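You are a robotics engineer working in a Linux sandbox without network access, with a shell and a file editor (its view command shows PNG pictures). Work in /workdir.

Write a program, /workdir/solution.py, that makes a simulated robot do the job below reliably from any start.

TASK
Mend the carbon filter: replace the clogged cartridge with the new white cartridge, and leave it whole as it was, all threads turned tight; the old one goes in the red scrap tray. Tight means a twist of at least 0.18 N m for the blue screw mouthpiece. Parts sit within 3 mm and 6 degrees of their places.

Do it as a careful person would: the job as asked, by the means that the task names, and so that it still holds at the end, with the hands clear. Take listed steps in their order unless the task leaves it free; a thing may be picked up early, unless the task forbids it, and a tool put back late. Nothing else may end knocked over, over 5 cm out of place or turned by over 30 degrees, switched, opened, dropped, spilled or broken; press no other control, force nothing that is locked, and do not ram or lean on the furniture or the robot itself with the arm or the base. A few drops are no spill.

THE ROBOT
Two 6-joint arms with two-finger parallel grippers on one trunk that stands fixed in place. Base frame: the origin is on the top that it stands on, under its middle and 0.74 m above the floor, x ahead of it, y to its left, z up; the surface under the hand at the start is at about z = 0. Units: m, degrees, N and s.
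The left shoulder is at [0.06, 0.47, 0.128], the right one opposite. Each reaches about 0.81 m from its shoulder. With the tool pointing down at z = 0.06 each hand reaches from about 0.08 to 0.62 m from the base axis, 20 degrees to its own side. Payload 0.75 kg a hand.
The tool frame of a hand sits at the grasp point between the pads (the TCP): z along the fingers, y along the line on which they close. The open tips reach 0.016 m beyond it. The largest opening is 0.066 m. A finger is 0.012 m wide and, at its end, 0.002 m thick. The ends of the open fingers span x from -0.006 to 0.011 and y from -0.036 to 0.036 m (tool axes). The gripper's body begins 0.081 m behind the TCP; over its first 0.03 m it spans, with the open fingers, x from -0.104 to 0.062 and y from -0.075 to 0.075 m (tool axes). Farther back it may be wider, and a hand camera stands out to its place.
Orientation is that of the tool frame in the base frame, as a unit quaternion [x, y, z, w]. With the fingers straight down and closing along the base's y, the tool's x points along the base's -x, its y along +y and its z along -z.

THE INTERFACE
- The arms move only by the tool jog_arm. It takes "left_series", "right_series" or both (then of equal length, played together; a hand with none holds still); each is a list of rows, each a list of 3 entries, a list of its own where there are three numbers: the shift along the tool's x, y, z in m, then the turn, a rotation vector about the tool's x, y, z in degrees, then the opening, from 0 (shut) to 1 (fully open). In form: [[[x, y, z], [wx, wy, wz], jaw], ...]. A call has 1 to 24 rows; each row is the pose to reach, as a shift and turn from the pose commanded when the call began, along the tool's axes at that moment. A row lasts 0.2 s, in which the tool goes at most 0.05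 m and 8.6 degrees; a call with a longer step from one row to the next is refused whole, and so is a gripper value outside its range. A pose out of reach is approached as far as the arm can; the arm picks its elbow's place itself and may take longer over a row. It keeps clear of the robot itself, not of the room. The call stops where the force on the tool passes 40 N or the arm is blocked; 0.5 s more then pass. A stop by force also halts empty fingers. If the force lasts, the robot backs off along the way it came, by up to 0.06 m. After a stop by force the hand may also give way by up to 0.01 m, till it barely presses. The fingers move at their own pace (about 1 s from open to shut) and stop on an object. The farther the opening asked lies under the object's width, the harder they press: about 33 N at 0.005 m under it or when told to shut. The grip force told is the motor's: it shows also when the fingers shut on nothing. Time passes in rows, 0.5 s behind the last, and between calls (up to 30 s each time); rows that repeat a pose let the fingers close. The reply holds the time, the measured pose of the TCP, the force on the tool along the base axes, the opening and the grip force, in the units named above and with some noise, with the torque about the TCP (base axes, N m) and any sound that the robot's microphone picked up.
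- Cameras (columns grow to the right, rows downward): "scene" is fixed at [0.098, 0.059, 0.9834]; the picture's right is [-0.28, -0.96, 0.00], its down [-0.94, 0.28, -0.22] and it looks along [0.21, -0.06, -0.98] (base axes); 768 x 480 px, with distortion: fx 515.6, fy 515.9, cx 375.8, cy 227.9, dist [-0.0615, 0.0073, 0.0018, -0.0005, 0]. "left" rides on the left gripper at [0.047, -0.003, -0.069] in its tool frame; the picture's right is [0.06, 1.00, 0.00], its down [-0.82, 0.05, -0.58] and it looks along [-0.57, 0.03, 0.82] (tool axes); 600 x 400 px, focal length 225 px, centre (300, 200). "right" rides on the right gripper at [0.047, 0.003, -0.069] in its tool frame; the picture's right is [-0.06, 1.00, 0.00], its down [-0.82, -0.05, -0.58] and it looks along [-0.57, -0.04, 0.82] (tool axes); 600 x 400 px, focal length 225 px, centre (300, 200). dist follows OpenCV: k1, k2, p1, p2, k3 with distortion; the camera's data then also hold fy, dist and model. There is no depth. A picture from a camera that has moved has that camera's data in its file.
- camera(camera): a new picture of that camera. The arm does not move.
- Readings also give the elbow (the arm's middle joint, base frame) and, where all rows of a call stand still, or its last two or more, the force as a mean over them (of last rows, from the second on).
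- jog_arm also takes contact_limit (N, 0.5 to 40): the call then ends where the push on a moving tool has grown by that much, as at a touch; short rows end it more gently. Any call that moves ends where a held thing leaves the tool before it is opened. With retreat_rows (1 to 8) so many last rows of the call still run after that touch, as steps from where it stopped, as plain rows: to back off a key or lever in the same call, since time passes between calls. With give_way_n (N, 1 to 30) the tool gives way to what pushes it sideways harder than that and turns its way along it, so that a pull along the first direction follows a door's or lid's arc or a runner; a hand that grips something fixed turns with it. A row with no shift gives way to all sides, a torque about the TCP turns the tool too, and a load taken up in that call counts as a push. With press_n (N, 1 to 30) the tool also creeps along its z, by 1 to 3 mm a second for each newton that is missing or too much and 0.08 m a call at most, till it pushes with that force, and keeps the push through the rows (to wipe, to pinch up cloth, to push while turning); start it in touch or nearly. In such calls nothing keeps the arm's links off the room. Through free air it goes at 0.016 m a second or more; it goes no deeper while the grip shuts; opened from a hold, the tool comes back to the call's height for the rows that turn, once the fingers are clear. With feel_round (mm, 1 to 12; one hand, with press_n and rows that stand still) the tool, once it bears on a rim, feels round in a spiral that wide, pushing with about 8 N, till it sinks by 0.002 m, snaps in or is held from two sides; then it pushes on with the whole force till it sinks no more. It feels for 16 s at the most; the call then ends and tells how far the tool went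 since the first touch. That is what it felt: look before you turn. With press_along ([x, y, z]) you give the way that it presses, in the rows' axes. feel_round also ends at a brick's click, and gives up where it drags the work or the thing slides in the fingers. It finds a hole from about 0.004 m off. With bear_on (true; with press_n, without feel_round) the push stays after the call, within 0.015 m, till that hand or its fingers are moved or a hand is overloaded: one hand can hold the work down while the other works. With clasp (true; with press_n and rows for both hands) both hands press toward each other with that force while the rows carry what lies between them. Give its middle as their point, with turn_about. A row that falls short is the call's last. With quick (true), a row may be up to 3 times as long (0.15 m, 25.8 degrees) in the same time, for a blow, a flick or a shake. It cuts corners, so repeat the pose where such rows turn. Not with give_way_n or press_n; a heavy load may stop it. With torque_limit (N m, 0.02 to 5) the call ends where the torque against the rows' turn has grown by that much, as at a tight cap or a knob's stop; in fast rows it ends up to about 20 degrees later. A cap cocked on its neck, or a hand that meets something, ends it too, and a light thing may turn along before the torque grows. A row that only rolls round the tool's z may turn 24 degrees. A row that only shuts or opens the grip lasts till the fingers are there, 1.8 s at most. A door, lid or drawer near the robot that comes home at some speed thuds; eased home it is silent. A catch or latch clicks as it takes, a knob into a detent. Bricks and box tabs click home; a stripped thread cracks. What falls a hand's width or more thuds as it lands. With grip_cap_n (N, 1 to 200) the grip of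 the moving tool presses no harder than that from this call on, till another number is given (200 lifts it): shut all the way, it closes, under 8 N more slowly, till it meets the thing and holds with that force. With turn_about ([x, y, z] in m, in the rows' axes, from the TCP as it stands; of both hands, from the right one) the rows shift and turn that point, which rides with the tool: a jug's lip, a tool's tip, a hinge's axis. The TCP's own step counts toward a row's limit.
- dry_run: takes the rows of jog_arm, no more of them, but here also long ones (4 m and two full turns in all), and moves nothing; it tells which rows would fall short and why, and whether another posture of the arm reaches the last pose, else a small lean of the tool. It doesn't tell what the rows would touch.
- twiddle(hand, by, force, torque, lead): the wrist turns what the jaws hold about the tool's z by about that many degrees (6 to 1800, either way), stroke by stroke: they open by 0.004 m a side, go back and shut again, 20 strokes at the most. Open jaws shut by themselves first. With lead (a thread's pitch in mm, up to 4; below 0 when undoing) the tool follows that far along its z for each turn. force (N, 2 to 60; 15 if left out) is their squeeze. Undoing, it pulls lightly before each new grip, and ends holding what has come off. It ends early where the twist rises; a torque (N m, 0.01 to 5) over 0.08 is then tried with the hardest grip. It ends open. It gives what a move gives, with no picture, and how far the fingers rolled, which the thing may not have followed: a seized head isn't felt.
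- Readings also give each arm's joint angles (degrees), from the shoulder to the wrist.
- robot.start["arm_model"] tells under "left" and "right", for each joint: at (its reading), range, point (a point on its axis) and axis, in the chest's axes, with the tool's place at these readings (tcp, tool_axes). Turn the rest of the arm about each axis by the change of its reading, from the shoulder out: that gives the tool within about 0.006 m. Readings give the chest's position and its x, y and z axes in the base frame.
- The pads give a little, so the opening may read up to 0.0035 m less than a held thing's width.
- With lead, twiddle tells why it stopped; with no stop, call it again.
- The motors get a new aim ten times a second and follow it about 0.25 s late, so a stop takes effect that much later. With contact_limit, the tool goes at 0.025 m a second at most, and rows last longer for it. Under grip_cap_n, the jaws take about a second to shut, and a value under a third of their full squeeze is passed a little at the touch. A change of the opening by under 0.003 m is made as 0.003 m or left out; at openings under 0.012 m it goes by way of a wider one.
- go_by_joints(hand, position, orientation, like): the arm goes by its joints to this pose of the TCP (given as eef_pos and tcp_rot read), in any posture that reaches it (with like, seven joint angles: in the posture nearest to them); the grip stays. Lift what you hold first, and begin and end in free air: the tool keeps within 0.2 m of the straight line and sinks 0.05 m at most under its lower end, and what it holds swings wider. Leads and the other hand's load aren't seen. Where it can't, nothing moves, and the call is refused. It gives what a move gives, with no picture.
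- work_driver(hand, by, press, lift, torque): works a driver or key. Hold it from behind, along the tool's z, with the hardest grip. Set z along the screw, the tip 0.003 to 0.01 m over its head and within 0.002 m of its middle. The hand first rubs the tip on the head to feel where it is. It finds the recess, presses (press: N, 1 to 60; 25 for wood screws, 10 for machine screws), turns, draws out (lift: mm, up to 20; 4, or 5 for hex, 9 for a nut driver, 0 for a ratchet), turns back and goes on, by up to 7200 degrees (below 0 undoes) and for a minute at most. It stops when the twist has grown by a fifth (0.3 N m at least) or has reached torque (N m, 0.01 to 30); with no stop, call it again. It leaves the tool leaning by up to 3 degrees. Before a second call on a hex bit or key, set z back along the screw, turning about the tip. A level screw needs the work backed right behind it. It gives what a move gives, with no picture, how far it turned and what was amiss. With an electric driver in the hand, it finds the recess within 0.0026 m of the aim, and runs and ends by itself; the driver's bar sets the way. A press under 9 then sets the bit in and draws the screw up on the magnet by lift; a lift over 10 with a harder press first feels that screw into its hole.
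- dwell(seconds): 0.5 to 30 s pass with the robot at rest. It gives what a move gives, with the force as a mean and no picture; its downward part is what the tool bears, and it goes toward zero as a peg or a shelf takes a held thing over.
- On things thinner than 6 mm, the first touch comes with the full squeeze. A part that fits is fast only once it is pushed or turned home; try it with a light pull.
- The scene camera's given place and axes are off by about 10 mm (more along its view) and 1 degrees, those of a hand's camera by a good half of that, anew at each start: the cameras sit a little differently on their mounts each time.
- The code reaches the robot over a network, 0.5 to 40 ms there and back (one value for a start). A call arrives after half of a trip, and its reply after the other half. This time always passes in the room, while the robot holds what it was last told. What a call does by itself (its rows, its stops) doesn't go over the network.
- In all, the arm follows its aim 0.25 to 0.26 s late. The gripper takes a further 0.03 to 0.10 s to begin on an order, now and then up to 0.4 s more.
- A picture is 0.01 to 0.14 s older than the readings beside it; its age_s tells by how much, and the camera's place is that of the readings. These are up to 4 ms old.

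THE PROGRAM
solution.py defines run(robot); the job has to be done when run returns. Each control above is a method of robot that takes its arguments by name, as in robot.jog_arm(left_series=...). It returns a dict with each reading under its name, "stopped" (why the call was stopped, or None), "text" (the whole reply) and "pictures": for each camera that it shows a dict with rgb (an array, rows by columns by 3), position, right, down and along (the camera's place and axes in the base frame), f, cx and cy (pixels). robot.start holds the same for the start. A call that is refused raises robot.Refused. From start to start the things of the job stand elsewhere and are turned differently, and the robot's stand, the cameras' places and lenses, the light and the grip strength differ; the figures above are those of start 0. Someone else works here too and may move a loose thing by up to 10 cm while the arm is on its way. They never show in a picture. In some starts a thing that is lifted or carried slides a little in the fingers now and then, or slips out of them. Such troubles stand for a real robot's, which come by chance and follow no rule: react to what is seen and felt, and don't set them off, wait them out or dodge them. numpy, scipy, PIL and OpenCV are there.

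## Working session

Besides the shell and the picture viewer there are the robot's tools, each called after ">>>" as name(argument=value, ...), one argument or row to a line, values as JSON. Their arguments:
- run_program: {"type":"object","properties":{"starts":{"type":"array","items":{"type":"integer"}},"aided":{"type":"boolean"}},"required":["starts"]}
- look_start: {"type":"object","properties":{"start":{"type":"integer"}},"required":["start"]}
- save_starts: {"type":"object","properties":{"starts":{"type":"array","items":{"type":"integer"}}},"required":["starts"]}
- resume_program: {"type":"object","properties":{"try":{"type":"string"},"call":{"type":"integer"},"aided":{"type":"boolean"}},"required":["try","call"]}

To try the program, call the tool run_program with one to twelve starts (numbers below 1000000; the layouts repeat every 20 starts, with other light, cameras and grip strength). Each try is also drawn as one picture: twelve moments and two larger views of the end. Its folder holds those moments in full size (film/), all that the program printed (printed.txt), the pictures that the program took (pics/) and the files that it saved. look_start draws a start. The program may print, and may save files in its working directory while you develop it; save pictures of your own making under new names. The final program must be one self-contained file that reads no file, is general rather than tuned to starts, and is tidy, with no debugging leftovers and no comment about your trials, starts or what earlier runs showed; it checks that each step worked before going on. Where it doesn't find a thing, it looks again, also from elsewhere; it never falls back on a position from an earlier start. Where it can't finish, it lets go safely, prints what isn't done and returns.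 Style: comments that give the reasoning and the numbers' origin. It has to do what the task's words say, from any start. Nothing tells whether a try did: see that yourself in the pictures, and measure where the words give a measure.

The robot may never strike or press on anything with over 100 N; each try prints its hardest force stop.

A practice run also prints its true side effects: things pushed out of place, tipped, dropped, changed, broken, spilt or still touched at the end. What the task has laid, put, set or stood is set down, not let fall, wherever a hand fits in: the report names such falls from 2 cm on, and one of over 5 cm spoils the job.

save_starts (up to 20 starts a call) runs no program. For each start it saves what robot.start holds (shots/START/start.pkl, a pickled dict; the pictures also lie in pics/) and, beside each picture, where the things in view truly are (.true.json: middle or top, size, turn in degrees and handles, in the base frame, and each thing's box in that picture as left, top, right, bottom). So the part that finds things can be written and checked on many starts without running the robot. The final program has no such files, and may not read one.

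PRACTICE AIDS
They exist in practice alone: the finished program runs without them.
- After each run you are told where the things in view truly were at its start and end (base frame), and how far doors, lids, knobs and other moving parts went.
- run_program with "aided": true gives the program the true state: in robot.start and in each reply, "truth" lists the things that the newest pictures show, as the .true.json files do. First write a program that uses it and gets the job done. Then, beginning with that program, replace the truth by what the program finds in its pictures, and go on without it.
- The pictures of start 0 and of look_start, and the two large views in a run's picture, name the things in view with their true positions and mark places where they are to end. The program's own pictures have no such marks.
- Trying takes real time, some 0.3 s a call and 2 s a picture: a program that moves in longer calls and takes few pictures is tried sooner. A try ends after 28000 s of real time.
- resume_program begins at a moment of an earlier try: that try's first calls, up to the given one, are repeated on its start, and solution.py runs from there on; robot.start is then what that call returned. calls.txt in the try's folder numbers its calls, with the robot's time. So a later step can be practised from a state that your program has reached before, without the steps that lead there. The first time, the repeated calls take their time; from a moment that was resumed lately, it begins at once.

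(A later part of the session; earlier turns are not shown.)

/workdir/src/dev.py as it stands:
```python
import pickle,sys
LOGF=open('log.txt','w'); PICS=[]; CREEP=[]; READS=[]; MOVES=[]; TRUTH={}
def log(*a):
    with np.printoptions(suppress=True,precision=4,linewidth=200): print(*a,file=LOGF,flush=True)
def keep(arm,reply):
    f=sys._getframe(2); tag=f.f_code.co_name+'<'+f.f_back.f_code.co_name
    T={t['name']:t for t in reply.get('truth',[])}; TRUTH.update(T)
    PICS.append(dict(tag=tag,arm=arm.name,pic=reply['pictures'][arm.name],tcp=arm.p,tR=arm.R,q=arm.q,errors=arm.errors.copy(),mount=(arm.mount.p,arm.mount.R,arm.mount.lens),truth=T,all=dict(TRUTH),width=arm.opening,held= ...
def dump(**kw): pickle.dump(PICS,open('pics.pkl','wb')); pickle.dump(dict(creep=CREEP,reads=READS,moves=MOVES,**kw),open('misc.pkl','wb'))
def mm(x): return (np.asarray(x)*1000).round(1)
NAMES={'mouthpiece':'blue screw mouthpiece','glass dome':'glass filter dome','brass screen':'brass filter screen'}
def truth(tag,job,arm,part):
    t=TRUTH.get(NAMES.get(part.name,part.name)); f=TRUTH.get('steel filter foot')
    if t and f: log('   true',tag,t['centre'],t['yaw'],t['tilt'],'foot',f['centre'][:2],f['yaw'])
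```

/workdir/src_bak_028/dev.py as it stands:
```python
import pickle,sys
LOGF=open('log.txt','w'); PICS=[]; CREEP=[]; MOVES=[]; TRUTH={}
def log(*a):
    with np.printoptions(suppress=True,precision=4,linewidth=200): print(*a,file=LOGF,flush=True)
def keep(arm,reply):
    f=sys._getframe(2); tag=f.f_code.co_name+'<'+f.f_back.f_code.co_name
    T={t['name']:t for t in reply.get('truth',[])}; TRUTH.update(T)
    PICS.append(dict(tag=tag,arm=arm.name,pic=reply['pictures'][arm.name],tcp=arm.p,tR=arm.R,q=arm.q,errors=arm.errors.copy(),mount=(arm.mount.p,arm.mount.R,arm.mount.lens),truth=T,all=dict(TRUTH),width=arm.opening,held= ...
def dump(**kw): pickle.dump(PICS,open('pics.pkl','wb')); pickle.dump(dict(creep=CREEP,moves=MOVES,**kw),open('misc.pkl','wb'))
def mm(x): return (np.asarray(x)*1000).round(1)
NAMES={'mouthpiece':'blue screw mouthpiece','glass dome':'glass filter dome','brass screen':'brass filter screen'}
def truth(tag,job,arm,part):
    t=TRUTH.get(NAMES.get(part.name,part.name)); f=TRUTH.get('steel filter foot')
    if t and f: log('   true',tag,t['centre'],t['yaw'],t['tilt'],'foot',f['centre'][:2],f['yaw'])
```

```bash
cd /workdir && ls src runs | head -80 && wc -l src/*.py solution.py && cat build.py ed.py
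```

```text
runs:
002_start0
003_start0
003_start1
003_start2
004_start0
005_start0
005_start1
005_start14
005_start4
006_start0
007_start0
007_start1
007_start14
007_start3
007_start4
008_start0
009_start0
010_start0
011_start0
012_start0
012_start4
013_start4
013_start6
014_start4
014_start6
015_start0
015_start11
015_start4
016_start1
016_start2
016_start3
016_start5
016_start6
016_start7
016_start8
016_start9
017_start1
018_start1
019_start20
019_start21
019_start22
019_start23
019_start24
019_start25
019_start26
019_start27
019_start28
019_start29
019_start30
019_start31
020_start21
020_start28
021_start21
021_start28
022_start21
022_start28
023_start3
024_start3
025_start3
026_start3
027_start0
027_start1
027_start11
027_start13
027_start14
027_start4
028_start14
028_start3
029_start42
029_start44
029_start51
029_start54
030_start51
030_start54
031_start42
032_start42
033_start45
033_start46
033_start47
    64 src/1_base.py
    47 src/1_kit.py
   202 src/2_view.py
   273 src/3_arm.py
   304 src/4_bench.py
   431 src/5_job.py
   136 src/aided.py
   137 src/aided2.py
    14 src/dev.py
    12 src/ident.py
    17 src/probe.py
  1335 solution.py
  2972 total
import sys,glob,re
final='final' in sys.argv
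files=sorted(glob.glob('/workdir/src/[0-9]_*.py'))
extra=[a for a in sys.argv[1:] if a.endswith('.py')]
if extra: files=[f for f in files if int(f.split('/')[-1][0])<=int(sys.argv[1])]+extra
txt=''
for f in files:
    txt+=open(f).read()
    if f.endswith('1_base.py') and not final: txt+=open('/workdir/src/dev.py').read()
if final: txt=''.join(l for l in txt.splitlines(True) if '#DEV' not in l)
open('/workdir/solution.py','w').write(txt.rstrip()+'\n')
import re
def sub(f,a,b):
    f='/workdir/src/'+f; s=open(f).read(); assert s.count(a)==1,(f,a,s.count(a)); open(f,'w').write(s.replace(a,b))
def rep(f,name,new):
    f='/workdir/src/'+f; s=open(f).read()
    m=re.search(r'(    @staticmethod\n)?    def '+name+r'\(.*?(?=\n    def |\n    @static|\n    # ----|\n\ndef |\n\nclass |\n\Z)',s,re.S); assert m,name
    new=new.strip('\n')
    open(f,'w').write(s[:m.start()]+(new+'\n' if new else '')+s[m.end()+(0 if new else 1):])
```

```bash
cd /workdir && cat src/1_base.py src/1_kit.py src/2_view.py
```

```text
from collections import namedtuple

import cv2
import numpy as np
from scipy.optimize import least_squares, lsq_linear
from scipy.spatial.transform import Rotation

UP = np.array([0.0, 0.0, 1.0])


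class Trouble(Exception):
    """A step has failed for good."""


class Retry(Trouble):
    """A step has failed in a way that looking again and starting it anew can mend."""


class Lost(Retry):
    """A part is not at the place where it was thought to be."""

    def __init__(self, part, place, where):
        super().__init__(f'the {part.name} is not {where}')
        self.part, self.place = part, place


class Stuck(Trouble):
    """The mouthpiece is caught on its thread."""


def turn(vector):
    """Rotation matrix of a rotation vector in radians."""
    return cv2.Rodrigues(np.asarray(vector, float))[0]


def turn_vector(matrix):
    return Rotation.from_matrix(matrix).as_rotvec()


def unit(v):
    return v / np.linalg.norm(v, axis=-1, keepdims=True)


def at(p, z):
    """The point at height z over p."""
    return np.array([p[0], p[1], z])


def apart(a, b):
    """Distance seen from above."""
    return np.linalg.norm((np.asarray(a) - b)[..., :2], axis=-1)


def square(centre, reach, step, heights=(0,)):
    """A grid of points round centre."""
    ticks = np.arange(-reach, reach + 1e-9, step)
    return centre + np.stack(np.meshgrid(ticks, ticks, heights, indexing='ij'), -1).reshape(-1, 3)


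def soft(residuals):
    """Residuals whose squares grow only like a logarithm, so that stray edges count little."""
    return np.sign(residuals) * np.sqrt(np.log1p(residuals ** 2))


# ---------------------------------------------------------------- the kit
# Sizes (m) are those of the parts themselves, measured in close pictures and between the fingers.

BOARD = 0.011  # top of the green work board
TRAY_FLOOR, TRAY_RIM, TRAY_SIZE = 0.015, 0.029, np.array([0.095, 0.12])
ROD_TIP = 0.116  # the parts are stacked on a rod that stands in the filter's foot
TIGHT_SEAT = 0.103  # bottom of the mouthpiece when it is screwed home

# A circle on a part, z above its bottom, across which a feature of the picture rises outward.
# Of a wall's lower rim only the near side is an outline, of its upper rim only the far side;
# slope tells how much the surface there faces up.
Ring = namedtuple('Ring', 'z radius feature side slope', defaults=[0])
NEAR, FAR, ROUND = 1, -1, 0
# Where a part was seen: the middle of its bottom, its axis, the share of its rings that was
# found, and the edge points on each.
Sighting = namedtuple('Sighting', 'base axis quality edges')


class Part:
    """A round part. It is held at grasp above its bottom, where it is width wide. The rod
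    enters it at hole above its bottom, and on the rod its bottom rests at the height seat."""

    def __init__(self, name, rings, height, width=0, grasp=0, seat=BOARD, hole=0):
        self.name, self.rings = name, [Ring(*ring) for ring in rings]
        self.height, self.width, self.grasp, self.seat, self.hole = height, width, grasp, seat, hole
        self.radius = max(ring.radius for ring in self.rings)
        self.opening = width + 0.018


FOOT = Part('filter foot', [(0.0145, 0.05435, 'green', ROUND)], height=0.016)
MOUTHPIECE = Part('mouthpiece', [(0.0005, 0.0159, 'yellow', NEAR), (0.016, 0.016, 'yellow', FAR),
                                 (0.036, 0.0084, 'yellow', FAR), (0.0362, 0.0047, 'light', ROUND)],
                  height=0.036, width=0.03, grasp=0.0195, seat=0.1105)
# All that shows of the glass is the dark line of its shoulder, with an edge on either side.
DOME = Part('glass dome', [(0.0723, 0.0281, 'light', NEAR, 0.35), (0.076, 0.0243, 'light', FAR, 0.35),
                           (0.0723, 0.0267, 'dark', NEAR, 0.35), (0.0736, 0.0243, 'dark', FAR, 0.35)],
            height=0.076, width=0.0565, grasp=0.058, seat=0.027, hole=0.0735)
SCREEN = Part('brass screen', [(0.0004, 0.0213, 'blue', NEAR), (0.002, 0.0213, 'blue', FAR)],
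              height=0.015, width=0.016, grasp=0.0195, seat=0.071)
CLOGGED = Part('clogged cartridge', [(0.0004, 0.0207, 'blue', NEAR), (0.04, 0.021, 'blue', FAR),
                                     (0.039, 0.0044, 'light', ROUND)],
               height=0.04, width=0.041, grasp=0.03, seat=0.031)
WHITE = Part('white cartridge', [(0.0007, 0.0214, 'not pale', NEAR), (0.0397, 0.0214, 'green', FAR),
                                 (0.0385, 0.0045, 'light', ROUND)],
             height=0.04, width=0.041, grasp=0.03, seat=0.031)


# ---------------------------------------------------------------- pictures

# Three edges of the open finger on the tool's +y side as the hand camera sees them (tool
# frame, measured by triangulation), and their mirror images for the other finger.
FINGER_EDGES = np.array([[[17.96, 53.37, -30], [8.27, 34.68, 16]],
                         [[8.27, 33, 16], [-1.48, 33, 16]],
                         [[-1.48, 33, 16], [-19.03, 37.69, -35]]]) / 1000
FINGER_EDGES = np.r_[FINGER_EDGES, FINGER_EDGES[:, ::-1] * [1, -1, 1]]
FULL_OPENING = 0.066


class Camera:
    """A pinhole camera at p with the axes (right, down, along) in the columns of R."""

    def __init__(self, p, R, lens):
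        self.p, self.R, self.lens = p, R, lens
        self.f, self.centre = lens[0], np.array(lens[1:]) - 0.5

    def pixels(self, points):
        local = (points - self.p) @ self.R
        return self.centre + self.f * local[..., :2] / np.maximum(local[..., 2:], 1e-3)

    def on_plane(self, pixels, origin, normal=UP):
        flat = (np.asarray(pixels) - self.centre) / self.f
        rays = np.concatenate([flat, np.ones_like(flat[..., :1])], -1) @ self.R.T
        return self.p + rays * ((origin - self.p) @ normal / (rays @ normal))[..., None]

    def off_circle(self, pixels, centre, radius, normal=UP):
        """How many pixels each edge point lies outside the circle."""
        nudged = pixels + np.array([[[0, 0]], [[0.1, 0]], [[0, 0.1]]])
        r = np.linalg.norm(self.on_plane(nudged, centre, normal) - centre, axis=-1)
        return 0.1 * (r[0] - radius) / np.hypot(r[1] - r[0], r[2] - r[0])

    def finger_lines(self, opening=FULL_OPENING):
        """Ends and outward normals of the finger edges, for a camera in the tool frame."""
        inward = np.sign(FINGER_EDGES) * [0, (FULL_OPENING - opening) / 2, 0]
        ends = self.pixels(FINGER_EDGES - inward)
        return ends, unit((ends[:, 1] - ends[:, 0])[:, ::-1] * [-1, 1])


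def sample(image, pixels):
    """Bilinear values of an image at an array of pixel positions."""
    flat = np.asarray(pixels, np.float32).reshape(-1, pixels.shape[-2], 2)
    parts = [cv2.remap(image, flat[i:i + 30000], None, cv2.INTER_LINEAR,
                       borderMode=cv2.BORDER_REPLICATE) for i in range(0, len(flat), 30000)]
    return np.concatenate(parts).reshape(pixels.shape[:-1] + image.shape[2:])


def find_edges(image, pixels, normals, reach):
    """The steepest rise of the image along each normal: its place and its height."""
    steps = np.arange(-reach - 1, reach + 1.01, 0.5)
    lines = pixels[:, None] + steps[:, None] * normals[:, None]
    sideways = normals[:, None, ::-1] * [-1, 1]
    profile = sum(sample(image, lines + k * sideways) for k in (-1, 0, 1)) / 3
    rise = profile[:, 4:] - profile[:, :-4]
    best = np.clip(rise.argmax(1), 1, rise.shape[1] - 2)
    a, b, c = (rise[np.arange(len(best)), best + k] for k in (-1, 0, 1))
    offset = steps[best + 2] + 0.5 * np.clip((a - c) / np.minimum(2 * (a - 2 * b + c), -1e-9), -1, 1)
    return pixels + offset[:, None] * normals, np.where((b >= a) & (b >= c), b, 0)


def fit_mount(picture, given):
    """Where the camera truly sits on the hand, from the outline of the open fingers.

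    Returns the camera in the tool frame and the share of the outline that fits."""
    light = np.log(cv2.GaussianBlur(picture['rgb'].sum(2, dtype=np.float32), (0, 0), 0.7) + 30)
    share = np.linspace(0.1, 0.9, 12)[:, None]
    points = (FINGER_EDGES[:, :1] * (1 - share) + FINGER_EDGES[:, 1:] * share).reshape(-1, 3)
    normals = given.finger_lines()[1].repeat(len(share), 0)

    def camera(x):
        return Camera(given.p + x[:3] / 1000, turn(np.radians(x[3:])) @ given.R, given.lens)

    def misfit(x):
        return np.sum((edges - camera(x).pixels(points)) * normals, 1)[rise > 0.1]

    # The mount is off by some 5 mm and half a degree, so 14 mm each way covers it.
    shifts = np.mgrid[-14:15, -14:15, -14:15].reshape(3, -1).T
    pixels = given.pixels(points - shifts[:, None] / 1000)
    contrast = sample(light, pixels + 3 * normals) - sample(light, pixels - 3 * normals)
    x = np.r_[shifts[np.clip(contrast, -0.12, 0.4).sum(1).argmax()], 0.0, 0.0, 0.0]
    for reach in (6, 3, 2):
        edges, rise = find_edges(light, camera(x).pixels(points), normals, reach)
        x = least_squares(lambda x: np.r_[soft(misfit(x) / 0.5), x[:3] / 5, x[3:] / 0.4], x).x
    return camera(x), np.sum(np.abs(misfit(x)) < 0.7) / len(points)


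class View(Camera):
    """A picture of a hand camera, placed in the base frame."""

    def __init__(self, picture, arm):
        self.arm, self.q, self.opening = arm, arm.q, arm.opening
        self.place()
        self.fingers = arm.mount.finger_lines(arm.opening)
        self.rgb = cv2.GaussianBlur(picture['rgb'].astype(np.float32), (0, 0), 0.7)
        r, g, b = cv2.split(self.rgb)
        total = r + g + b + 30
        # Ratios and logarithms don't depend on the light. Each is scaled so that it rises by
        # about 1 across a clear edge.
        level = cv2.GaussianBlur(total, (0, 0), 5)
        self.feature = {'green': 20 * (g - r) / level, 'blue': 5 * (b - r) / level,
                        'yellow': 5 * (r - b) / level, 'light': 2.5 * np.log(total),
                        'dark': -2.5 * np.log(total),
                        'not pale': 10 * (g - r) / level - 1.5 * np.log(total)}

    def place(self):
        mount = self.arm.mount
        p, R = self.tool = self.arm.true_pose(self.q, self.arm.errors)
        super().__init__(p + R @ mount.p, R @ mount.R, mount.lens)

    def shows(self, points):
        """Which points are in the picture and not behind a finger."""
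        pixels = self.pixels(points)
        ends, normals = self.fingers
        within = pixels @ normals.T - np.sum(ends[:, 0] * normals, 1) < 3
        behind = within[..., :3].all(-1) | within[..., 3:].all(-1)
        between = np.abs((points - self.tool[0]) @ self.tool[1][:, 1]) < self.opening / 2 + 0.002
        framed = ((pixels > 4) & (pixels < np.array(self.rgb.shape[1::-1]) - 5)).all(-1)
        return framed & (between | ~behind)

    def outline(self, ring, base, axis, n):
        """Pixels of a ring of a part at base (or at many), their outward normals, and which show."""
        angle = np.linspace(0, 2 * np.pi, n, endpoint=False)[:, None]
        x = unit(np.cross([0.01, 1, 0], axis))
        spokes = np.cos(angle) * x + np.sin(angle) * np.cross(axis, x)
        points = (base + ring.z * axis)[..., None, :] + ring.radius * spokes
        pixels = self.pixels(points)
        tangent = np.roll(pixels, -1, -2) - np.roll(pixels, 1, -2)
        normals = unit(tangent[..., ::-1] * [1, -1] + 1e-9)
        normals *= np.sign(np.sum(normals * (pixels - pixels.mean(-2, keepdims=True)), -1, keepdims=True))
        facing = np.sum((self.p - points) * (spokes + ring.slope * axis), -1)
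        return pixels, normals, self.shows(points) & (facing * ring.side >= 0)

    def search(self, part, bases, axis=UP):
        """The one of many places at which the part's rings meet the clearest edges."""
        total, count = 0, 0
        for ring in part.rings:
            pixels, normals, shown = self.outline(ring, bases, axis, 24)
            image = self.feature[ring.feature]
            rise = sample(image, pixels + 1.5 * normals) - sample(image, pixels - 1.5 * normals)
            total, count = total + np.sum(np.clip(rise, -0.3, 1) * shown, -1), count + shown.sum(-1)
        # The added count keeps a place of which little shows from winning.
        return bases[np.argmax(total / (count + 8))]

    def edges(self, ring, base, axis, reach):
        """The edge points found along a ring, and how many were looked for."""
        pixels, normals, shown = self.outline(ring, base, axis, 72 if ring.radius > 0.01 else 36)
        found, rise = find_edges(self.feature[ring.feature], pixels, normals, reach)
        return found[shown & (rise > 0.3)], shown.sum()

    def fit(self, part, base, axis=UP, height=0.001, tilt=0.01):
        """The pose near the given one that fits the edges best.

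        height (m) and tilt (degrees) tell how far these may be off."""
        scale = np.r_[0.01, 0.01, height, np.radians([tilt, tilt])]

        def pose(x):
            return base + (x * scale)[:3], turn(np.r_[(x * scale)[3:], 0]) @ axis

        def misfits(x):
            p, a = pose(x)
            return [self.off_circle(points, p + ring.z * a, ring.radius, a)
                    for ring, (points, _) in zip(part.rings, found)]

        x = np.zeros(5)
        for reach in (4, 3, 2):
            found = [self.edges(ring, *pose(x), reach) for ring in part.rings]
            x = least_squares(lambda x: np.r_[x, 0.7 * soft(np.concatenate(misfits(x)) / 0.6)], x,
                              max_nfev=10).x
        inliers = [points[np.abs(off) < 1.2] for (points, _), off in zip(found, misfits(x))]
        looked_for = max(30, sum(n for _, n in found))
        return Sighting(*pose(x), sum(map(len, inliers)) / looked_for, inliers)

    def find(self, part, bases, height=0.001):
        """The best sighting of an upright part at or near one of the given places."""
        return self.fit(part, self.search(part, bases), height=height)

    def colours(self, points):
        """How green the picture is at the points; nan where they don't show."""
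        return np.where(self.shows(points), sample(self.feature['green'], self.pixels(points)), np.nan)

    def ground(self, z, step):
        """A square of points at height z that covers the clear part of the picture."""
        middle = self.on_plane(self.centre * [1, 0.5], UP * z)
        points = square(middle, 0.28, step)
        return points.reshape(int(np.sqrt(len(points))), -1, 3)

    def find_tray(self):
        """The middle of the red tray, and the share of it that the picture shows."""
        step = 0.003
        points = self.ground((TRAY_FLOOR + TRAY_RIM) / 2, step)
        # The tray reads about -8; brass and the clogged cartridge, the next reddest, -3.
        red = (self.colours(points) < -5).astype(np.uint8)
        n, labels, stats, _ = cv2.connectedComponentsWithStats(cv2.dilate(red, np.ones((7, 7))))
        if n < 2:
            return None, 0
        cells = points[(labels == 1 + stats[1:, cv2.CC_STAT_AREA].argmax()) & (red > 0)]
        middle, size, _ = cv2.minAreaRect(cells[:, :2].astype(np.float32) * 1000)
        share = np.sort(size) / 1000 / TRAY_SIZE
        return at(np.array(middle) / 1000, TRAY_FLOOR), np.minimum(share, 1 / (share + 1e-9)).prod()
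```

```bash
cd /workdir && cat src/3_arm.py
```

```text
# ---------------------------------------------------------------- arms

FREE_JOINTS = [0, 1, 3, 4, 5, 6]  # the third of the seven joints is locked
SHOULDER, WRIST_ROLL = np.eye(6)[[1, 5]]
# How far each joint's command must lead before its friction gives, in either direction, and the
# time constant (s) with which the joint creeps after a smaller lead. All are measured.
LEAD_PLUS = np.radians([0.12, 0.75, 0.45, 0.22, 0.3, 0.2])
LEAD_MINUS = np.radians([0.12, 1.4, 0.45, 0.22, 0.3, 0.2])
CREEP_TIME = np.array([15, 30, 9, 18, 10, 15])
STIFFNESS = 120  # N m per radian of the shoulder's lead, from the force readings
HAND_LENGTH = 0.2  # from the wrist to the TCP, by the arm model
ARM_LENGTH = 0.606  # upper arm and forearm, which are about equally long
LEANS = sorted(range(-36, 37, 2), key=abs)


class Arm:
    """One arm, moved in a frame from which the errors of its joint readings are taken out."""

    def __init__(self, robot, name):
        self.robot, self.name = robot, name
        start = robot.start
        model, chest = start['arm_model'][name], np.array(start['chest position'])
        self.q0 = np.radians(model['at'])[FREE_JOINTS]
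        self.points = np.array(model['point'])[FREE_JOINTS] + chest
        self.axes = unit(np.array(model['axis'])[FREE_JOINTS])
        self.p0 = model['tcp'] + chest
        self.R0 = Rotation.from_matrix(np.transpose(model['tool_axes'])).as_matrix()
        self.shoulder = self.points[1]
        self.side = np.sign(self.shoulder[1])
        self.roll_sign = -np.sign(self.axes[5] @ self.R0[:, 2])
        picture = start['pictures'][name]
        p, R = self.camera_pose(picture)
        lens = (picture['f'], picture['cx'], picture['cy'])
        self.mount = self.given_mount = Camera(self.R0.T @ (p - self.p0), self.R0.T @ R, lens)
        self.errors = np.zeros(7)  # of the six joint readings, and of the height
        self.sag = np.zeros(6)  # lead of the command at which no joint creeps
        self.jaw = 1.0
        self.held = None  # the part in the fingers
        self.read(start)
        self.command = self.q

    @staticmethod
    def camera_pose(picture):
        axes = np.transpose([picture['right'], picture['down'], picture['along']])
        return np.array(picture['position']), Rotation.from_matrix(axes).as_matrix()

    def forward(self, q):
        """Position, axes and Jacobian of the tool for joint angles q."""
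        R, shift, axes, points = np.eye(3), np.zeros(3), [], []
        for axis, point, angle in zip(self.axes, self.points, q - self.q0):
            axes.append(R @ axis)
            points.append(R @ point + shift)
            R = R @ turn(axis * angle)
            shift = points[-1] - R @ point
        p = R @ self.p0 + shift
        return p, R @ self.R0, np.vstack([np.cross(axes, p - points).T, np.transpose(axes)])

    def inverse(self, p, R, q):
        for _ in range(60):
            p1, R1, J = self.forward(q)
            miss = np.r_[p - p1, turn_vector(R @ R1.T)]
            if np.abs(miss).max() < 1e-7:
                break
            step = np.linalg.solve(J.T @ J + 1e-7 * np.eye(6), J.T @ miss)
            q = q + step * min(1, 0.3 / np.abs(step).max())
        return q

    def true_pose(self, q, errors):
        p, R, _ = self.forward(q + errors[:6])
        return p + UP * errors[6], R

    def true_joints(self, p, R, q):
        return self.inverse(p - UP * self.errors[6], R, q + self.errors[:6]) - self.errors[:6]

    def place(self, q):
        self.q = q
        self.p, self.R = self.true_pose(q, self.errors)

    def read(self, reply):
        self.reply = reply  #DEV
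        self.reading = {key[len(self.name) + 1:]: np.array(value) for key, value in reply.items()
                        if key.startswith(self.name + '_')}
        self.opening = float(self.reading['grip_width'])
        R = Rotation.from_quat(self.reading['tcp_rot']).as_matrix()
        guess = np.radians(self.reading['joint angles'])[FREE_JOINTS]
        self.place(self.inverse(self.reading['eef_pos'], R, guess))
        READS.append((self.name, reply['time'], self.q, self.forward(self.q)[2], self.reading, sys._getframe(1).f_code.co_name + '<' + sys._getframe(3).f_code.co_name, self.sag.copy(), self.held is not None))  #DEV

    def picture(self):
        """A new picture; its camera data give the tool's axes with one more digit."""
        reply = self.robot.camera(camera=self.name)
        picture = reply['pictures'][self.name]
        R = self.camera_pose(picture)[1] @ self.given_mount.R.T
        self.place(self.inverse(self.reading['eef_pos'], R, self.q))
        self.shot = reply  #DEV
        return picture

    def look(self):
        view = View(self.picture(), self)
        keep(self, self.shot)  #DEV
        return view

    def outward(self, p):
        return unit(at(p - self.shoulder, 0))

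    def axes_for(self, p, roll=0, lean=0):
        """Tool down with the camera toward the shoulder, its tip leant away from the camera,
        and all that rolled about the vertical. The pads stay upright. Angles in degrees."""
        x = self.outward(p)
        y = np.cross(UP, x)
        return turn(UP * np.radians(roll)) @ turn(-y * np.radians(lean)) @ np.c_[-x, y, -UP]

    def reaches(self, p, R, spare=1.0):
        """Whether the elbow stays bent there, off the wall behind the shoulder, and the arm off
        the robot's trunk, which it meets when swung in by 76 degrees."""
        x, y, z = p - HAND_LENGTH * R[:, 2] - self.shoulder
        stretch = np.linalg.norm([x, y, z]) / ARM_LENGTH
        upper_arm = np.arctan2(z, np.hypot(x, y)) + np.arccos(min(stretch, 1))
        return (stretch < 0.995 - 0.02 * spare and np.degrees(upper_arm) < 97 - 4 * spare
                and np.degrees(np.arctan2(-self.side * y, x)) < 76 - 3 * spare)

    def easy_axes(self, p, roll=0):
        """The least leant attitude in which the arm gets to p, or None."""
        attitudes = (self.axes_for(p, roll + more * self.side, lean)
                     for more in (0, 30, -30, 60, -60) for lean in LEANS)
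        return next((R for R in attitudes if self.reaches(p, R)), None)

    def send(self, rows, command, **limits):
        """One call of jog_arm. Says whether one of the given limits ended it."""
        try:
            reply = self.robot.jog_arm(**{self.name + '_series': rows}, **limits)
        except self.robot.Refused as why:
            raise Retry(f'a move of the {self.name} arm was refused: {why}') from why
        self.read(reply)
        fell_short = any('out of reach' in key for key in reply)
        self.command = self.q if reply['stopped'] or fell_short else command
        READS[-1] += (self.command, self.forward(self.command)[:2])  #DEV
        if reply['stopped'] or fell_short: log('STOP', self.name, reply['stopped'], fell_short, self.p)  #DEV
        if self.held and self.opening < self.held.width - 0.006:
            part, self.held = self.held, None
            raise Lost(part, self.p, 'in the fingers')
        if reply['stopped'] and not limits:
            raise Retry(f'the {self.name} arm was stopped: {reply["stopped"]}')
        return bool(reply['stopped'])

    def play(self, path):
        """Commands up to 24 sets of joint angles, one a row."""
        p0, R0, _ = self.forward(self.command)
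        self.send([[list(R0.T @ (p - p0)), list(np.degrees(turn_vector(R0.T @ R))), self.jaw]
                   for p, R, _ in map(self.forward, path)], path[-1])

    def relax(self):
        """Takes the lead out of the command, so that the arm neither creeps nor presses."""
        self.play([self.q + self.sag] * 3)
        if 'mean force' in self.reading:
            # The force reading is the motors' effort, so it tells how much of the shoulder's
            # lead really pushes and how much only makes up for sag.
            lever = self.p - HAND_LENGTH * self.R[:, 2] - self.shoulder
            effort = np.cross(lever, self.reading['mean force']) @ self.forward(self.q)[2][3:, 1]
            error = self.command[1] - self.q[1] + effort / STIFFNESS - self.sag[1]
            self.sag[1] += 0.7 * error

    def joint_path(self, p, R, step):
        """Joint angles along an arc round the shoulder, on which the reach stays in bounds."""
        swing = np.arcsin(np.cross(self.outward(self.p), self.outward(p))[2])
        guess = self.q.copy()
        guess[0] += swing * self.axes[0, 2]
        guess[5] = np.arctan2(*(R[:2, 1] @ self.axes_for(p)[:2, :2])) * self.roll_sign
        change = self.true_joints(p, R, guess) - self.q
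        attitudes = [self.true_pose(self.q + change * k / 8, self.errors)[1] for k in range(9)]
        turned = sum(np.linalg.norm(turn_vector(a.T @ b)) for a, b in zip(attitudes, attitudes[1:]))
        n = int(max(np.linalg.norm(p - self.p) / step, np.degrees(turned) / 6)) + 1
        begin, end = self.p - self.shoulder, turn(-UP * swing) @ (p - self.shoulder)
        path = [self.q]
        for share in np.arange(1, n + 1) / n:
            point = self.shoulder + turn(UP * swing * share) @ (begin + (end - begin) * share)
            attitude = self.true_pose(self.q + change * share, self.errors)[1]
            path.append(self.true_joints(point, attitude, path[-1]))
        return path[1:]

    def move(self, p, R=None, careful=False):
        """Moves the tool, each joint led by what its friction needs. A careful move goes in
        stages of 9 mm and gives up, at some 5 N, where the tool stays behind; it says whether it
        got through."""
        R = self.easy_axes(p) if R is None else R
        if R is None or not self.reaches(p, R, spare=0):
            raise Retry(f'a place is out of reach of the {self.name} arm')
        start, way = self.q, unit(p - self.p + 1e-9)
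        path = self.joint_path(p, R, 0.003 if careful else 0.03)
        goal, lead, commands = start, np.zeros(6), []
        for q in path:
            # A joint is left alone till it is a tenth of a degree behind: it would only jump.
            due = np.abs(q - goal) > np.radians([0.08, 0.12, 0.12, 0.12, 0.12, 0.2])
            lead = np.where(due, np.where(q > goal, LEAD_PLUS, -LEAD_MINUS), lead)
            goal = np.where(due, q, goal)
            commands.append(goal + self.sag + lead)
        rows, through = 3 if careful else 23, True
        for i in range(0, len(path), rows):
            stage = commands[i:i + rows]
            self.play(stage + stage[-1:])
            behind = (self.true_pose(path[i + len(stage) - 1], self.errors)[0] - self.p) @ way
            if careful and behind > 0.007:
                through = False
                break
        if not careful:
            # What a long move misses by is sag. That of the shoulder is measured in relax.
            self.sag += 0.4 * (1 - SHOULDER) * (np.abs(goal - start) > np.radians(2)) * (goal - self.q)
        self.relax()
        MOVES.append((self.name, careful, goal - start, goal - self.q, p - self.p, self.sag.copy()))  #DEV
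        return through

    def settle(self, p, R, within, point=np.zeros(3)):
        """Brings a point of the tool frame to p. Sliding joints stop a millimetre or two off,
        so the rest is crept, with leads that are too small to make them slide."""
        def miss():
            return np.r_[p - self.p - self.R @ point, turn_vector(R @ self.R.T)]

        for _ in range(3):
            if np.linalg.norm(miss()[:3]) > 0.003 or np.linalg.norm(miss()[3:]) > np.radians(1.2):
                self.move(p - R @ point, R)
        weights = np.array([1, 1, 0.4, 0.03, 0.03, 0.01])
        seconds = 8
        gain, most = 1 - np.exp(-seconds / CREEP_TIME), 0.75 * LEAD_PLUS
        self.picture()
        e0, n = miss(), 0  #DEV
        for _ in range(14):
            if np.linalg.norm(miss()[:3] * weights[:3]) < within:
                break
            J = weights[:, None] * self.forward(self.q + self.errors[:6])[2] * gain * most
            push = most * lsq_linear(np.r_[J, 3e-5 * np.eye(6)] * 1000,
                                     np.r_[miss() * weights, np.zeros(6)] * 1000, (-1, 1)).x
            before = self.q
            self.play([before + self.sag + push])
            self.read(self.robot.dwell(seconds=seconds - 1.2))
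            self.picture()
            self.sag += 0.6 * np.clip(push - (self.q - before) / gain, -most, most)
            CREEP.append((self.name, self.reply['time'], push, self.sag.copy(), before, self.q, miss())); n += 1  #DEV
        self.play([self.q + self.sag])
        log('  settle', n, (e0[:3] * 1000).round(1), (miss()[:3] * 1000).round(1), np.degrees(np.linalg.norm(miss()[3:])).round(2))  #DEV

    def sink(self, depth):
        """Lowers the tool with the shoulder alone. At the shoulder's height that is a vertical
        way, and truer than one on which all joints slide. Gives up at some 5 N."""
        start, top = self.q, self.p[2]
        lever = -self.forward(start)[2][2, 1]
        for asked in np.arange(0.002, depth + 0.012, 0.002):
            self.play([start + self.sag + SHOULDER * (LEAD_PLUS + asked / lever)] * 2)
            sunk = top - self.p[2]
            if sunk > depth or asked - sunk > 0.009:
                break
        log('  sink', round(depth * 1000, 1), round(asked * 1000, 1), round(sunk * 1000, 1))  #DEV
        self.relax()

    def bear_down(self, newtons):
        """Leads the shoulder so far that it follows what gives way, and presses that much more."""
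        levers = -self.forward(self.q)[2][2]
        self.play([self.command + SHOULDER * LEAD_PLUS + newtons * levers / STIFFNESS])

    def roll(self, degrees, **limits):
        """Turns the wrist alone, counter-clockwise from above. Says if a limit ended it."""
        n = int(abs(degrees) / 23) + 1
        rows = [[[0, 0, 0], [0, 0, -degrees * k / n], self.jaw] for k in range(1, n + 1)]
        command = self.command + WRIST_ROLL * np.radians(degrees) * self.roll_sign
        return self.send(rows + rows[-1:], command, **limits)

    def roll_to(self, degrees):
        self.roll(degrees - np.degrees(self.command[5] + self.errors[5]) * self.roll_sign)

    def grip(self, opening):
        self.jaw = min(1.0, opening / FULL_OPENING)
        self.play([self.command])
```

```bash
cd /workdir && cat src/4_bench.py
```

```text
# ---------------------------------------------------------------- the bench

# A sighting's least quality where the part is expected, and where the whole board is searched.
SEEN, FOUND = 0.55, 0.7
TRAVEL_HEIGHT = 0.18  # of the empty hand: its tips pass 0.017 over the loose mouthpiece
CARRY_HEIGHT = ROD_TIP + 0.017  # of a carried part's bottom


class Calibration:
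    """The errors of the arms' readings and the filter's place, from many views of the filter.

    Its foot and its mouthpiece lie on one vertical at known heights. That fixes the tilt and
    height of each hand, and views from several sides fix the rest."""

    # How far each unknown may be off, after the task's figures: six joints, the height, and
    # what the fit to the fingers has left of the camera's shift and turn.
    SPREAD = np.r_[np.radians([1.5] * 3 + [2.5] * 3), 0.002, [0.0003] * 3, np.radians([0.15] * 3)]
    # Outward and sideways from the filter, height, roll and lean of the hand.
    POSES = [(-0.03, 0, 0.2, 0, 0), (-0.05, 0, 0.23, 0, 0), (-0.03, 0.04, 0.18, 0, 0),
             (-0.07, 0, 0.19, 0, 20), (-0.09, 0, 0.15, 0, 0), (-0.03, -0.04, 0.18, 0, 0),
             (-0.005, 0, 0.172, -70, 0), (-0.005, 0, 0.172, 70, 0), (0, 0, 0.165, 0, 0)]

    def __init__(self, arms, foot):
        self.guess = self.foot = foot
        self.mounts = {arm: arm.mount for arm in arms}
        self.x = np.zeros(2 + len(arms) * len(self.SPREAD))
        self.circles = []

    def unpack(self, x):
        models = {arm: (e[:7], Camera(mount.p + e[7:10], turn(e[10:]) @ mount.R, mount.lens))
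                  for (arm, mount), e in zip(self.mounts.items(), x[2:].reshape(2, -1) * self.SPREAD)}
        return self.guess + at(x * 0.02, 0), models

    def misfit(self, x):
        foot, models = self.unpack(x)
        residuals = [x]
        for view, circles in self.circles:
            errors, mount = models[view.arm]
            p, R = view.arm.true_pose(view.q, errors)
            camera = Camera(p + R @ mount.p, R @ mount.R, mount.lens)
            residuals += [0.45 * soft(camera.off_circle(points, at(foot, z), radius) / 0.6)
                          for z, radius, points in circles]
        return np.concatenate(residuals)

    def add(self, view):
        """Takes in a view. Says whether the filter was seen in it."""
        first = all(other.arm is not view.arm for other, _ in self.circles)
        places = (0.04, 0.002, (-0.012, -0.006, 0, 0.006, 0.012)) if first else (0.012, 0.001, (-0.004, 0, 0.004))
        circles = []
        for part, z in ((FOOT, BOARD), (MOUTHPIECE, TIGHT_SEAT)):
            base = view.search(part, square(at(self.foot, z), *places))
            seen = view.fit(part, base, height=0.01, tilt=3 if first else 1)
            log('   cal', view.arm.name, part.name, round(seen.quality, 2), mm(seen.base - at(self.foot, z)))  #DEV
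            if seen.quality > 0.45:
                # The mouthpiece's ribbed skirt helps to find it, but is too rough to measure by.
                circles += [(z + ring.z, ring.radius, points) for ring, points
                            in zip(part.rings, seen.edges) if part is FOOT or ring.radius < 0.01]
        if circles:
            self.circles.append((view, circles))
            self.x = least_squares(self.misfit, self.x, max_nfev=5).x
            self.foot, models = self.unpack(self.x)
            for arm, model in models.items():
                arm.errors, arm.mount = model
                arm.place(arm.q)
        return len(circles) > 1


def hand_points(opening):
    """Points on the underside of the hand, in the tool frame, after the task's figures."""
    body = [(x, y, -0.081) for x in np.linspace(-0.104, 0.062, 9) for y in np.linspace(-0.075, 0.075, 9)]
    camera = [(x, y, -0.06) for x in (0.04, 0.07) for y in (-0.02, 0, 0.02)]
    # A finger grows from its tip by 0.42 a unit of height outward, and by 0.3 to either side.
    fingers = [(x * (0.008 + 0.3 * up), y * (opening / 2 + 0.003 + 0.42 * up), 0.016 - up)
               for up in np.linspace(0, 0.09, 10) for x in (-1, 0, 1) for y in (-1, 1)]
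    return np.array(body + camera + fingers)


class Bench:
    """Where things are, and how the hands get about among them."""

    def __init__(self, robot):
        self.arms = [Arm(robot, 'left'), Arm(robot, 'right')]
        self.foot = self.tray = None
        self.places = {}  # the middle of each part's bottom
        self.spots = np.zeros((0, 3))  # bare board to stand a part on
        self.easel = np.inf  # x at which the leaflet's easel stands on the board

    def on_rod(self, base):
        return apart(base, self.foot) < 0.015

    def in_tray(self, base):
        return apart(base, self.tray) < 0.035

    def nearest_arm(self, p):
        return min(self.arms, key=lambda arm: apart(p, arm.shoulder))

    def home(self, arm):
        """Parks an arm on its own side, clear of the other one and of the easel."""
        rest = arm.shoulder + [0.32, -0.14 * arm.side, 0.12]
        if apart(arm.p, rest) > 0.03:
            self.rise(arm)
            arm.move(rest)

    @staticmethod
    def safe_height(arm):
        return CARRY_HEIGHT + arm.held.grasp if arm.held else TRAVEL_HEIGHT

    def rise(self, arm, z=None, careful=False):
        """Straight up; the hand keeps its attitude if the arm's reach allows it."""
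        p = at(arm.p, z or self.safe_height(arm))
        if arm.p[2] < p[2] - 0.008:
            arm.move(p, arm.R if arm.reaches(p, arm.R, spare=0) else None, careful)

    def travel(self, arm, p, R=None):
        """Up, over all things and down to p, with the other arm out of the way."""
        self.home(self.arms[arm is self.arms[0]])
        if apart(arm.p, p) > 0.015:
            self.rise(arm)
            over = at(p, self.safe_height(arm))
            if p[2] < over[2] - 0.005:
                arm.move(over, R if R is not None and arm.reaches(over, R) else None)
        arm.move(p, R)

    def sweep(self, arm, azimuth):
        """Views along a line from the shoulder, swung in by azimuth degrees from straight ahead."""
        way = turn(UP * np.radians(-azimuth * arm.side))[:, 0]
        views = []
        for out in (0.22, 0.32, 0.44):
            p = at(arm.shoulder + out * way, 0.25)
            self.travel(arm, p)
            views.append(arm.look())
        return views

    def survey(self):
        """Finds the filter, calibrates the arms on it, and maps what else is there."""
        for arm in self.arms:
            arm.mount, share = fit_mount(arm.robot.start['pictures'][arm.name], arm.given_mount)
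            self.home(arm)
            other, other_share = fit_mount(arm.picture(), arm.given_mount)
            log('mount', share, other_share, mm(other.p - arm.mount.p))  #DEV
            if other_share > share:
                arm.mount = other
        views = []
        for azimuth in (55, 35, 68):
            for arm in self.arms:
                views += self.sweep(arm, azimuth)
            # Till the arms are calibrated, things seem up to 0.015 too high or low.
            seen = max((view.find(FOOT, self.visible(view, FOOT, BOARD + dz, 0.003), height=0.01)
                        for view in views[-6:] for dz in (-0.012, 0, 0.012)),
                       key=lambda seen: len(seen.edges[0]))
            log('foot', seen.base, seen.quality, len(seen.edges[0]))  #DEV
            if len(seen.edges[0]) > 30:
                break
        else:
            raise Retry('the filter was not found')
        views += self.calibrate(at(seen.base, BOARD))
        for view in views:
            view.place()
        self.map_board(views)
        self.tray, share = max((view.find_tray() for view in views), key=lambda found: found[1])
        if share < 0.3:
            raise Retry('the scrap tray was not found')
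        self.places = {part: at(self.foot, part.seat) for part in (MOUTHPIECE, DOME, SCREEN, CLOGGED)}
        seen = max((self.search_board(view, WHITE) for view in views[:-12]), key=lambda seen: seen.quality)
        self.places[WHITE] = at(seen.base, BOARD)
        log('survey', self.foot, 'tray', self.tray, round(share, 2), 'white', seen.base, round(seen.quality, 2), 'easel', self.easel, len(self.spots))  #DEV
        if seen.quality < FOUND and not self.look_for(WHITE):
            raise Retry('the white cartridge was not found')

    def calibrate(self, foot):
        calibration, views = Calibration(self.arms, foot), []
        # The nearer arm sees the filter best. It comes last, as it then stays to work.
        for arm in sorted(self.arms, key=lambda arm: -apart(foot, arm.shoulder)):
            good = 0
            for out, aside, z, roll, lean in calibration.POSES:
                foot, way = calibration.foot, arm.outward(calibration.foot)
                out -= max(0, apart(foot, arm.shoulder) - 0.54)  # as far as the arm reaches upright
                p = at(foot + out * way + aside * np.cross(UP, way), z)
                R = arm.axes_for(p, roll, lean)
                if arm.reaches(p, R, spare=0.5):
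                    self.home(self.arms[arm is self.arms[0]])
                    arm.move(p, R)
                    views.append(arm.look())
                    good += calibration.add(views[-1])
            log('cal', arm.name, good, np.degrees(arm.errors[:6]).round(2), mm(arm.errors[6]), calibration.foot, calibration.misfit(calibration.x)[28:].std())  #DEV
            if good < 2:
                raise Retry(f'the {arm.name} hand did not get a clear view of the filter')
        self.foot = calibration.foot
        return views

    def map_board(self, views):
        """Bare board is what any view shows about as green as the board round the filter."""
        step = 0.005
        cells = square(self.foot, 0.35, step)
        cells = cells.reshape(int(np.sqrt(len(cells))), -1, 3)
        bare, distance = np.zeros(cells.shape[:2], bool), apart(cells, self.foot)
        for arm in self.arms:
            colours = np.array([view.colours(cells) for view in views if view.arm is arm])
            board = np.nanmedian(colours[:, (distance > 0.08) & (distance < 0.13)])
            bare |= (colours > board - 0.6).any(0)
        room = step * cv2.distanceTransform(np.pad(bare, 1).astype(np.uint8), cv2.DIST_L2, 5)[1:-1, 1:-1]
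        self.spots = cells[::2, ::2][room[::2, ::2] > 0.042]
        offsets = cells - self.foot
        covered = ~bare & (offsets[..., 0] > 0.09) & (np.abs(offsets[..., 1]) < 0.1)
        self.easel = np.median(cells[covered.argmax(0), 0, 0][covered.any(0)]) if covered.any() else np.inf
        cv2.imwrite('bare.png', cv2.resize(bare[::-1, ::-1] * np.uint8(120) + (room[::-1, ::-1] > 0.042) * np.uint8(120), None, fx=2, fy=2))  #DEV

    @staticmethod
    def visible(view, part, z, step):
        """The places at height z at which a view would show a part."""
        bases = view.ground(z, step).reshape(-1, 3)
        return bases[view.shows(bases + UP * part.height)]

    def search_board(self, view, part):
        bases = self.visible(view, part, BOARD, 0.002)
        free = (apart(bases, self.foot) > FOOT.radius + 0.01) & (bases[:, 0] < self.easel)
        for other, place in self.places.items():
            free &= (apart(bases, place) > 0.025) | (other is part)
        return view.find(part, bases[free], height=0.003)

    def look_for(self, part):
        """Searches the board for a part, from ever farther round the place where it last was."""
        rounds = [(0, 1, TRAVEL_HEIGHT), (0.1, 5, 0.22), (0.22, 8, 0.25)]
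        for radius, count, z in rounds:
            for angle in np.arange(count) * 2 * np.pi / count:
                p = at(self.places[part] + radius * turn(UP * angle)[:, 0], z)
                arm = self.nearest_arm(p)
                if p[0] < self.easel - 0.04 and arm.easy_axes(p) is not None:
                    self.travel(arm, p)
                    seen = self.search_board(arm.look(), part)
                    log('look_for', part.name, p, seen.base, round(seen.quality, 2))  #DEV
                    if seen.quality > FOUND:
                        self.places[part] = at(seen.base, BOARD)
                        return True
        return False

    def find_foot(self, view):
        """Measures the filter's place anew; it stands loose and may have been shifted."""
        seen = view.find(FOOT, square(self.foot, 0.008, 0.001))
        # What stands on the foot hides up to 0.6 of its rim; a wrong place gets 0.25 at most.
        if seen.quality < 0.3:
            seen = view.find(FOOT, self.visible(view, FOOT, BOARD, 0.002))
            if seen.quality < 0.4:
                raise Retry('the filter is not to be seen')
        shift = at(seen.base - self.foot, 0)
        log('  foot', mm(shift), round(seen.quality, 2), len(seen.edges[0]))  #DEV
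        self.places = {part: place + shift * self.on_rod(place) for part, place in self.places.items()}
        self.foot = self.foot + shift
        if np.linalg.norm(shift) > 0.012:
            raise Retry('the filter has been moved')

    def clearance(self, part, base, R):
        """The gap between the hand that takes a part at base and everything else."""
        points = base + UP * part.grasp + hand_points(part.opening) @ R.T
        things = [(place, other.radius, place[2] + other.height)
                  for other, place in self.places.items() if other is not part]
        # The foot has a nozzle that stands out to 0.075.
        things += [(self.foot, 0.075, DOME.seat), (self.foot, 0.005, ROD_TIP),
                   (self.tray, np.linalg.norm(TRAY_SIZE) / 2, TRAY_RIM)]
        gaps = [np.maximum(apart(points, middle) - radius, points[:, 2] - top).min()
                for middle, radius, top in things if apart(middle, base) > 0.035]
        # The easel leans back by 0.73 a unit of height; a little less is counted on.
        return min(gaps + [(self.easel + 0.65 * points[:, 2] - points[:, 0]).min()])

    def top(self, part, base):
        """The height that the fingertips must clear to get round a part."""
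        return max(base[2] + part.height, ROD_TIP * self.on_rod(base))

    def attitude(self, arm, part, base, lean, spare=1):
        """How a hand with that lean can take or leave a part at base, or None."""
        on_rod = self.on_rod(base)
        spare = 1 if on_rod else spare
        highest = max(self.top(part, base) + 0.03, (CARRY_HEIGHT if on_rod else 0.04) + part.grasp)
        for roll in (0,) if on_rod else (0, 30, -30, 60, -60, 90, -90):
            R = arm.axes_for(base, roll, lean)
            if (all(arm.reaches(at(base, z), R, spare) for z in (base[2] + part.grasp, highest))
                    and self.clearance(part, base, R) > 0.008):
                return R
        return None

    def plan(self, part, source, target, spare):
        """The arm, and its attitudes at both ends, that carries a part upright; or None.

        At the rod the lean is kept small, so that the camera still sees the foot."""
        most = 14 if self.on_rod(source) or self.on_rod(target) else 30
        for lean in (lean for lean in LEANS if abs(lean) <= most):
            for arm in sorted(self.arms, key=lambda arm: apart(source, arm.shoulder)):
                there = self.attitude(arm, part, target, lean, spare)
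                here = None if there is None else self.attitude(arm, part, source, lean, spare)
                if here is not None:
                    return arm, here, there
        return None

    def free_spots(self, part):
        """Where a part may be stood, the handiest first: near the filter, away from the easel."""
        free = (apart(self.spots, self.foot) > 0.125) & (apart(self.spots, self.tray) > 0.11)
        for other, place in self.places.items():
            free &= (apart(self.spots, place) > 0.095) | (other is part)
        spots, shoulder = self.spots[free], self.nearest_arm(self.foot).shoulder
        cost = (apart(spots, self.foot) + 0.3 * apart(spots, shoulder)
                + 0.5 * np.maximum(0, spots[:, 0] - self.foot[0]))
        return spots[np.argsort(cost)]
```

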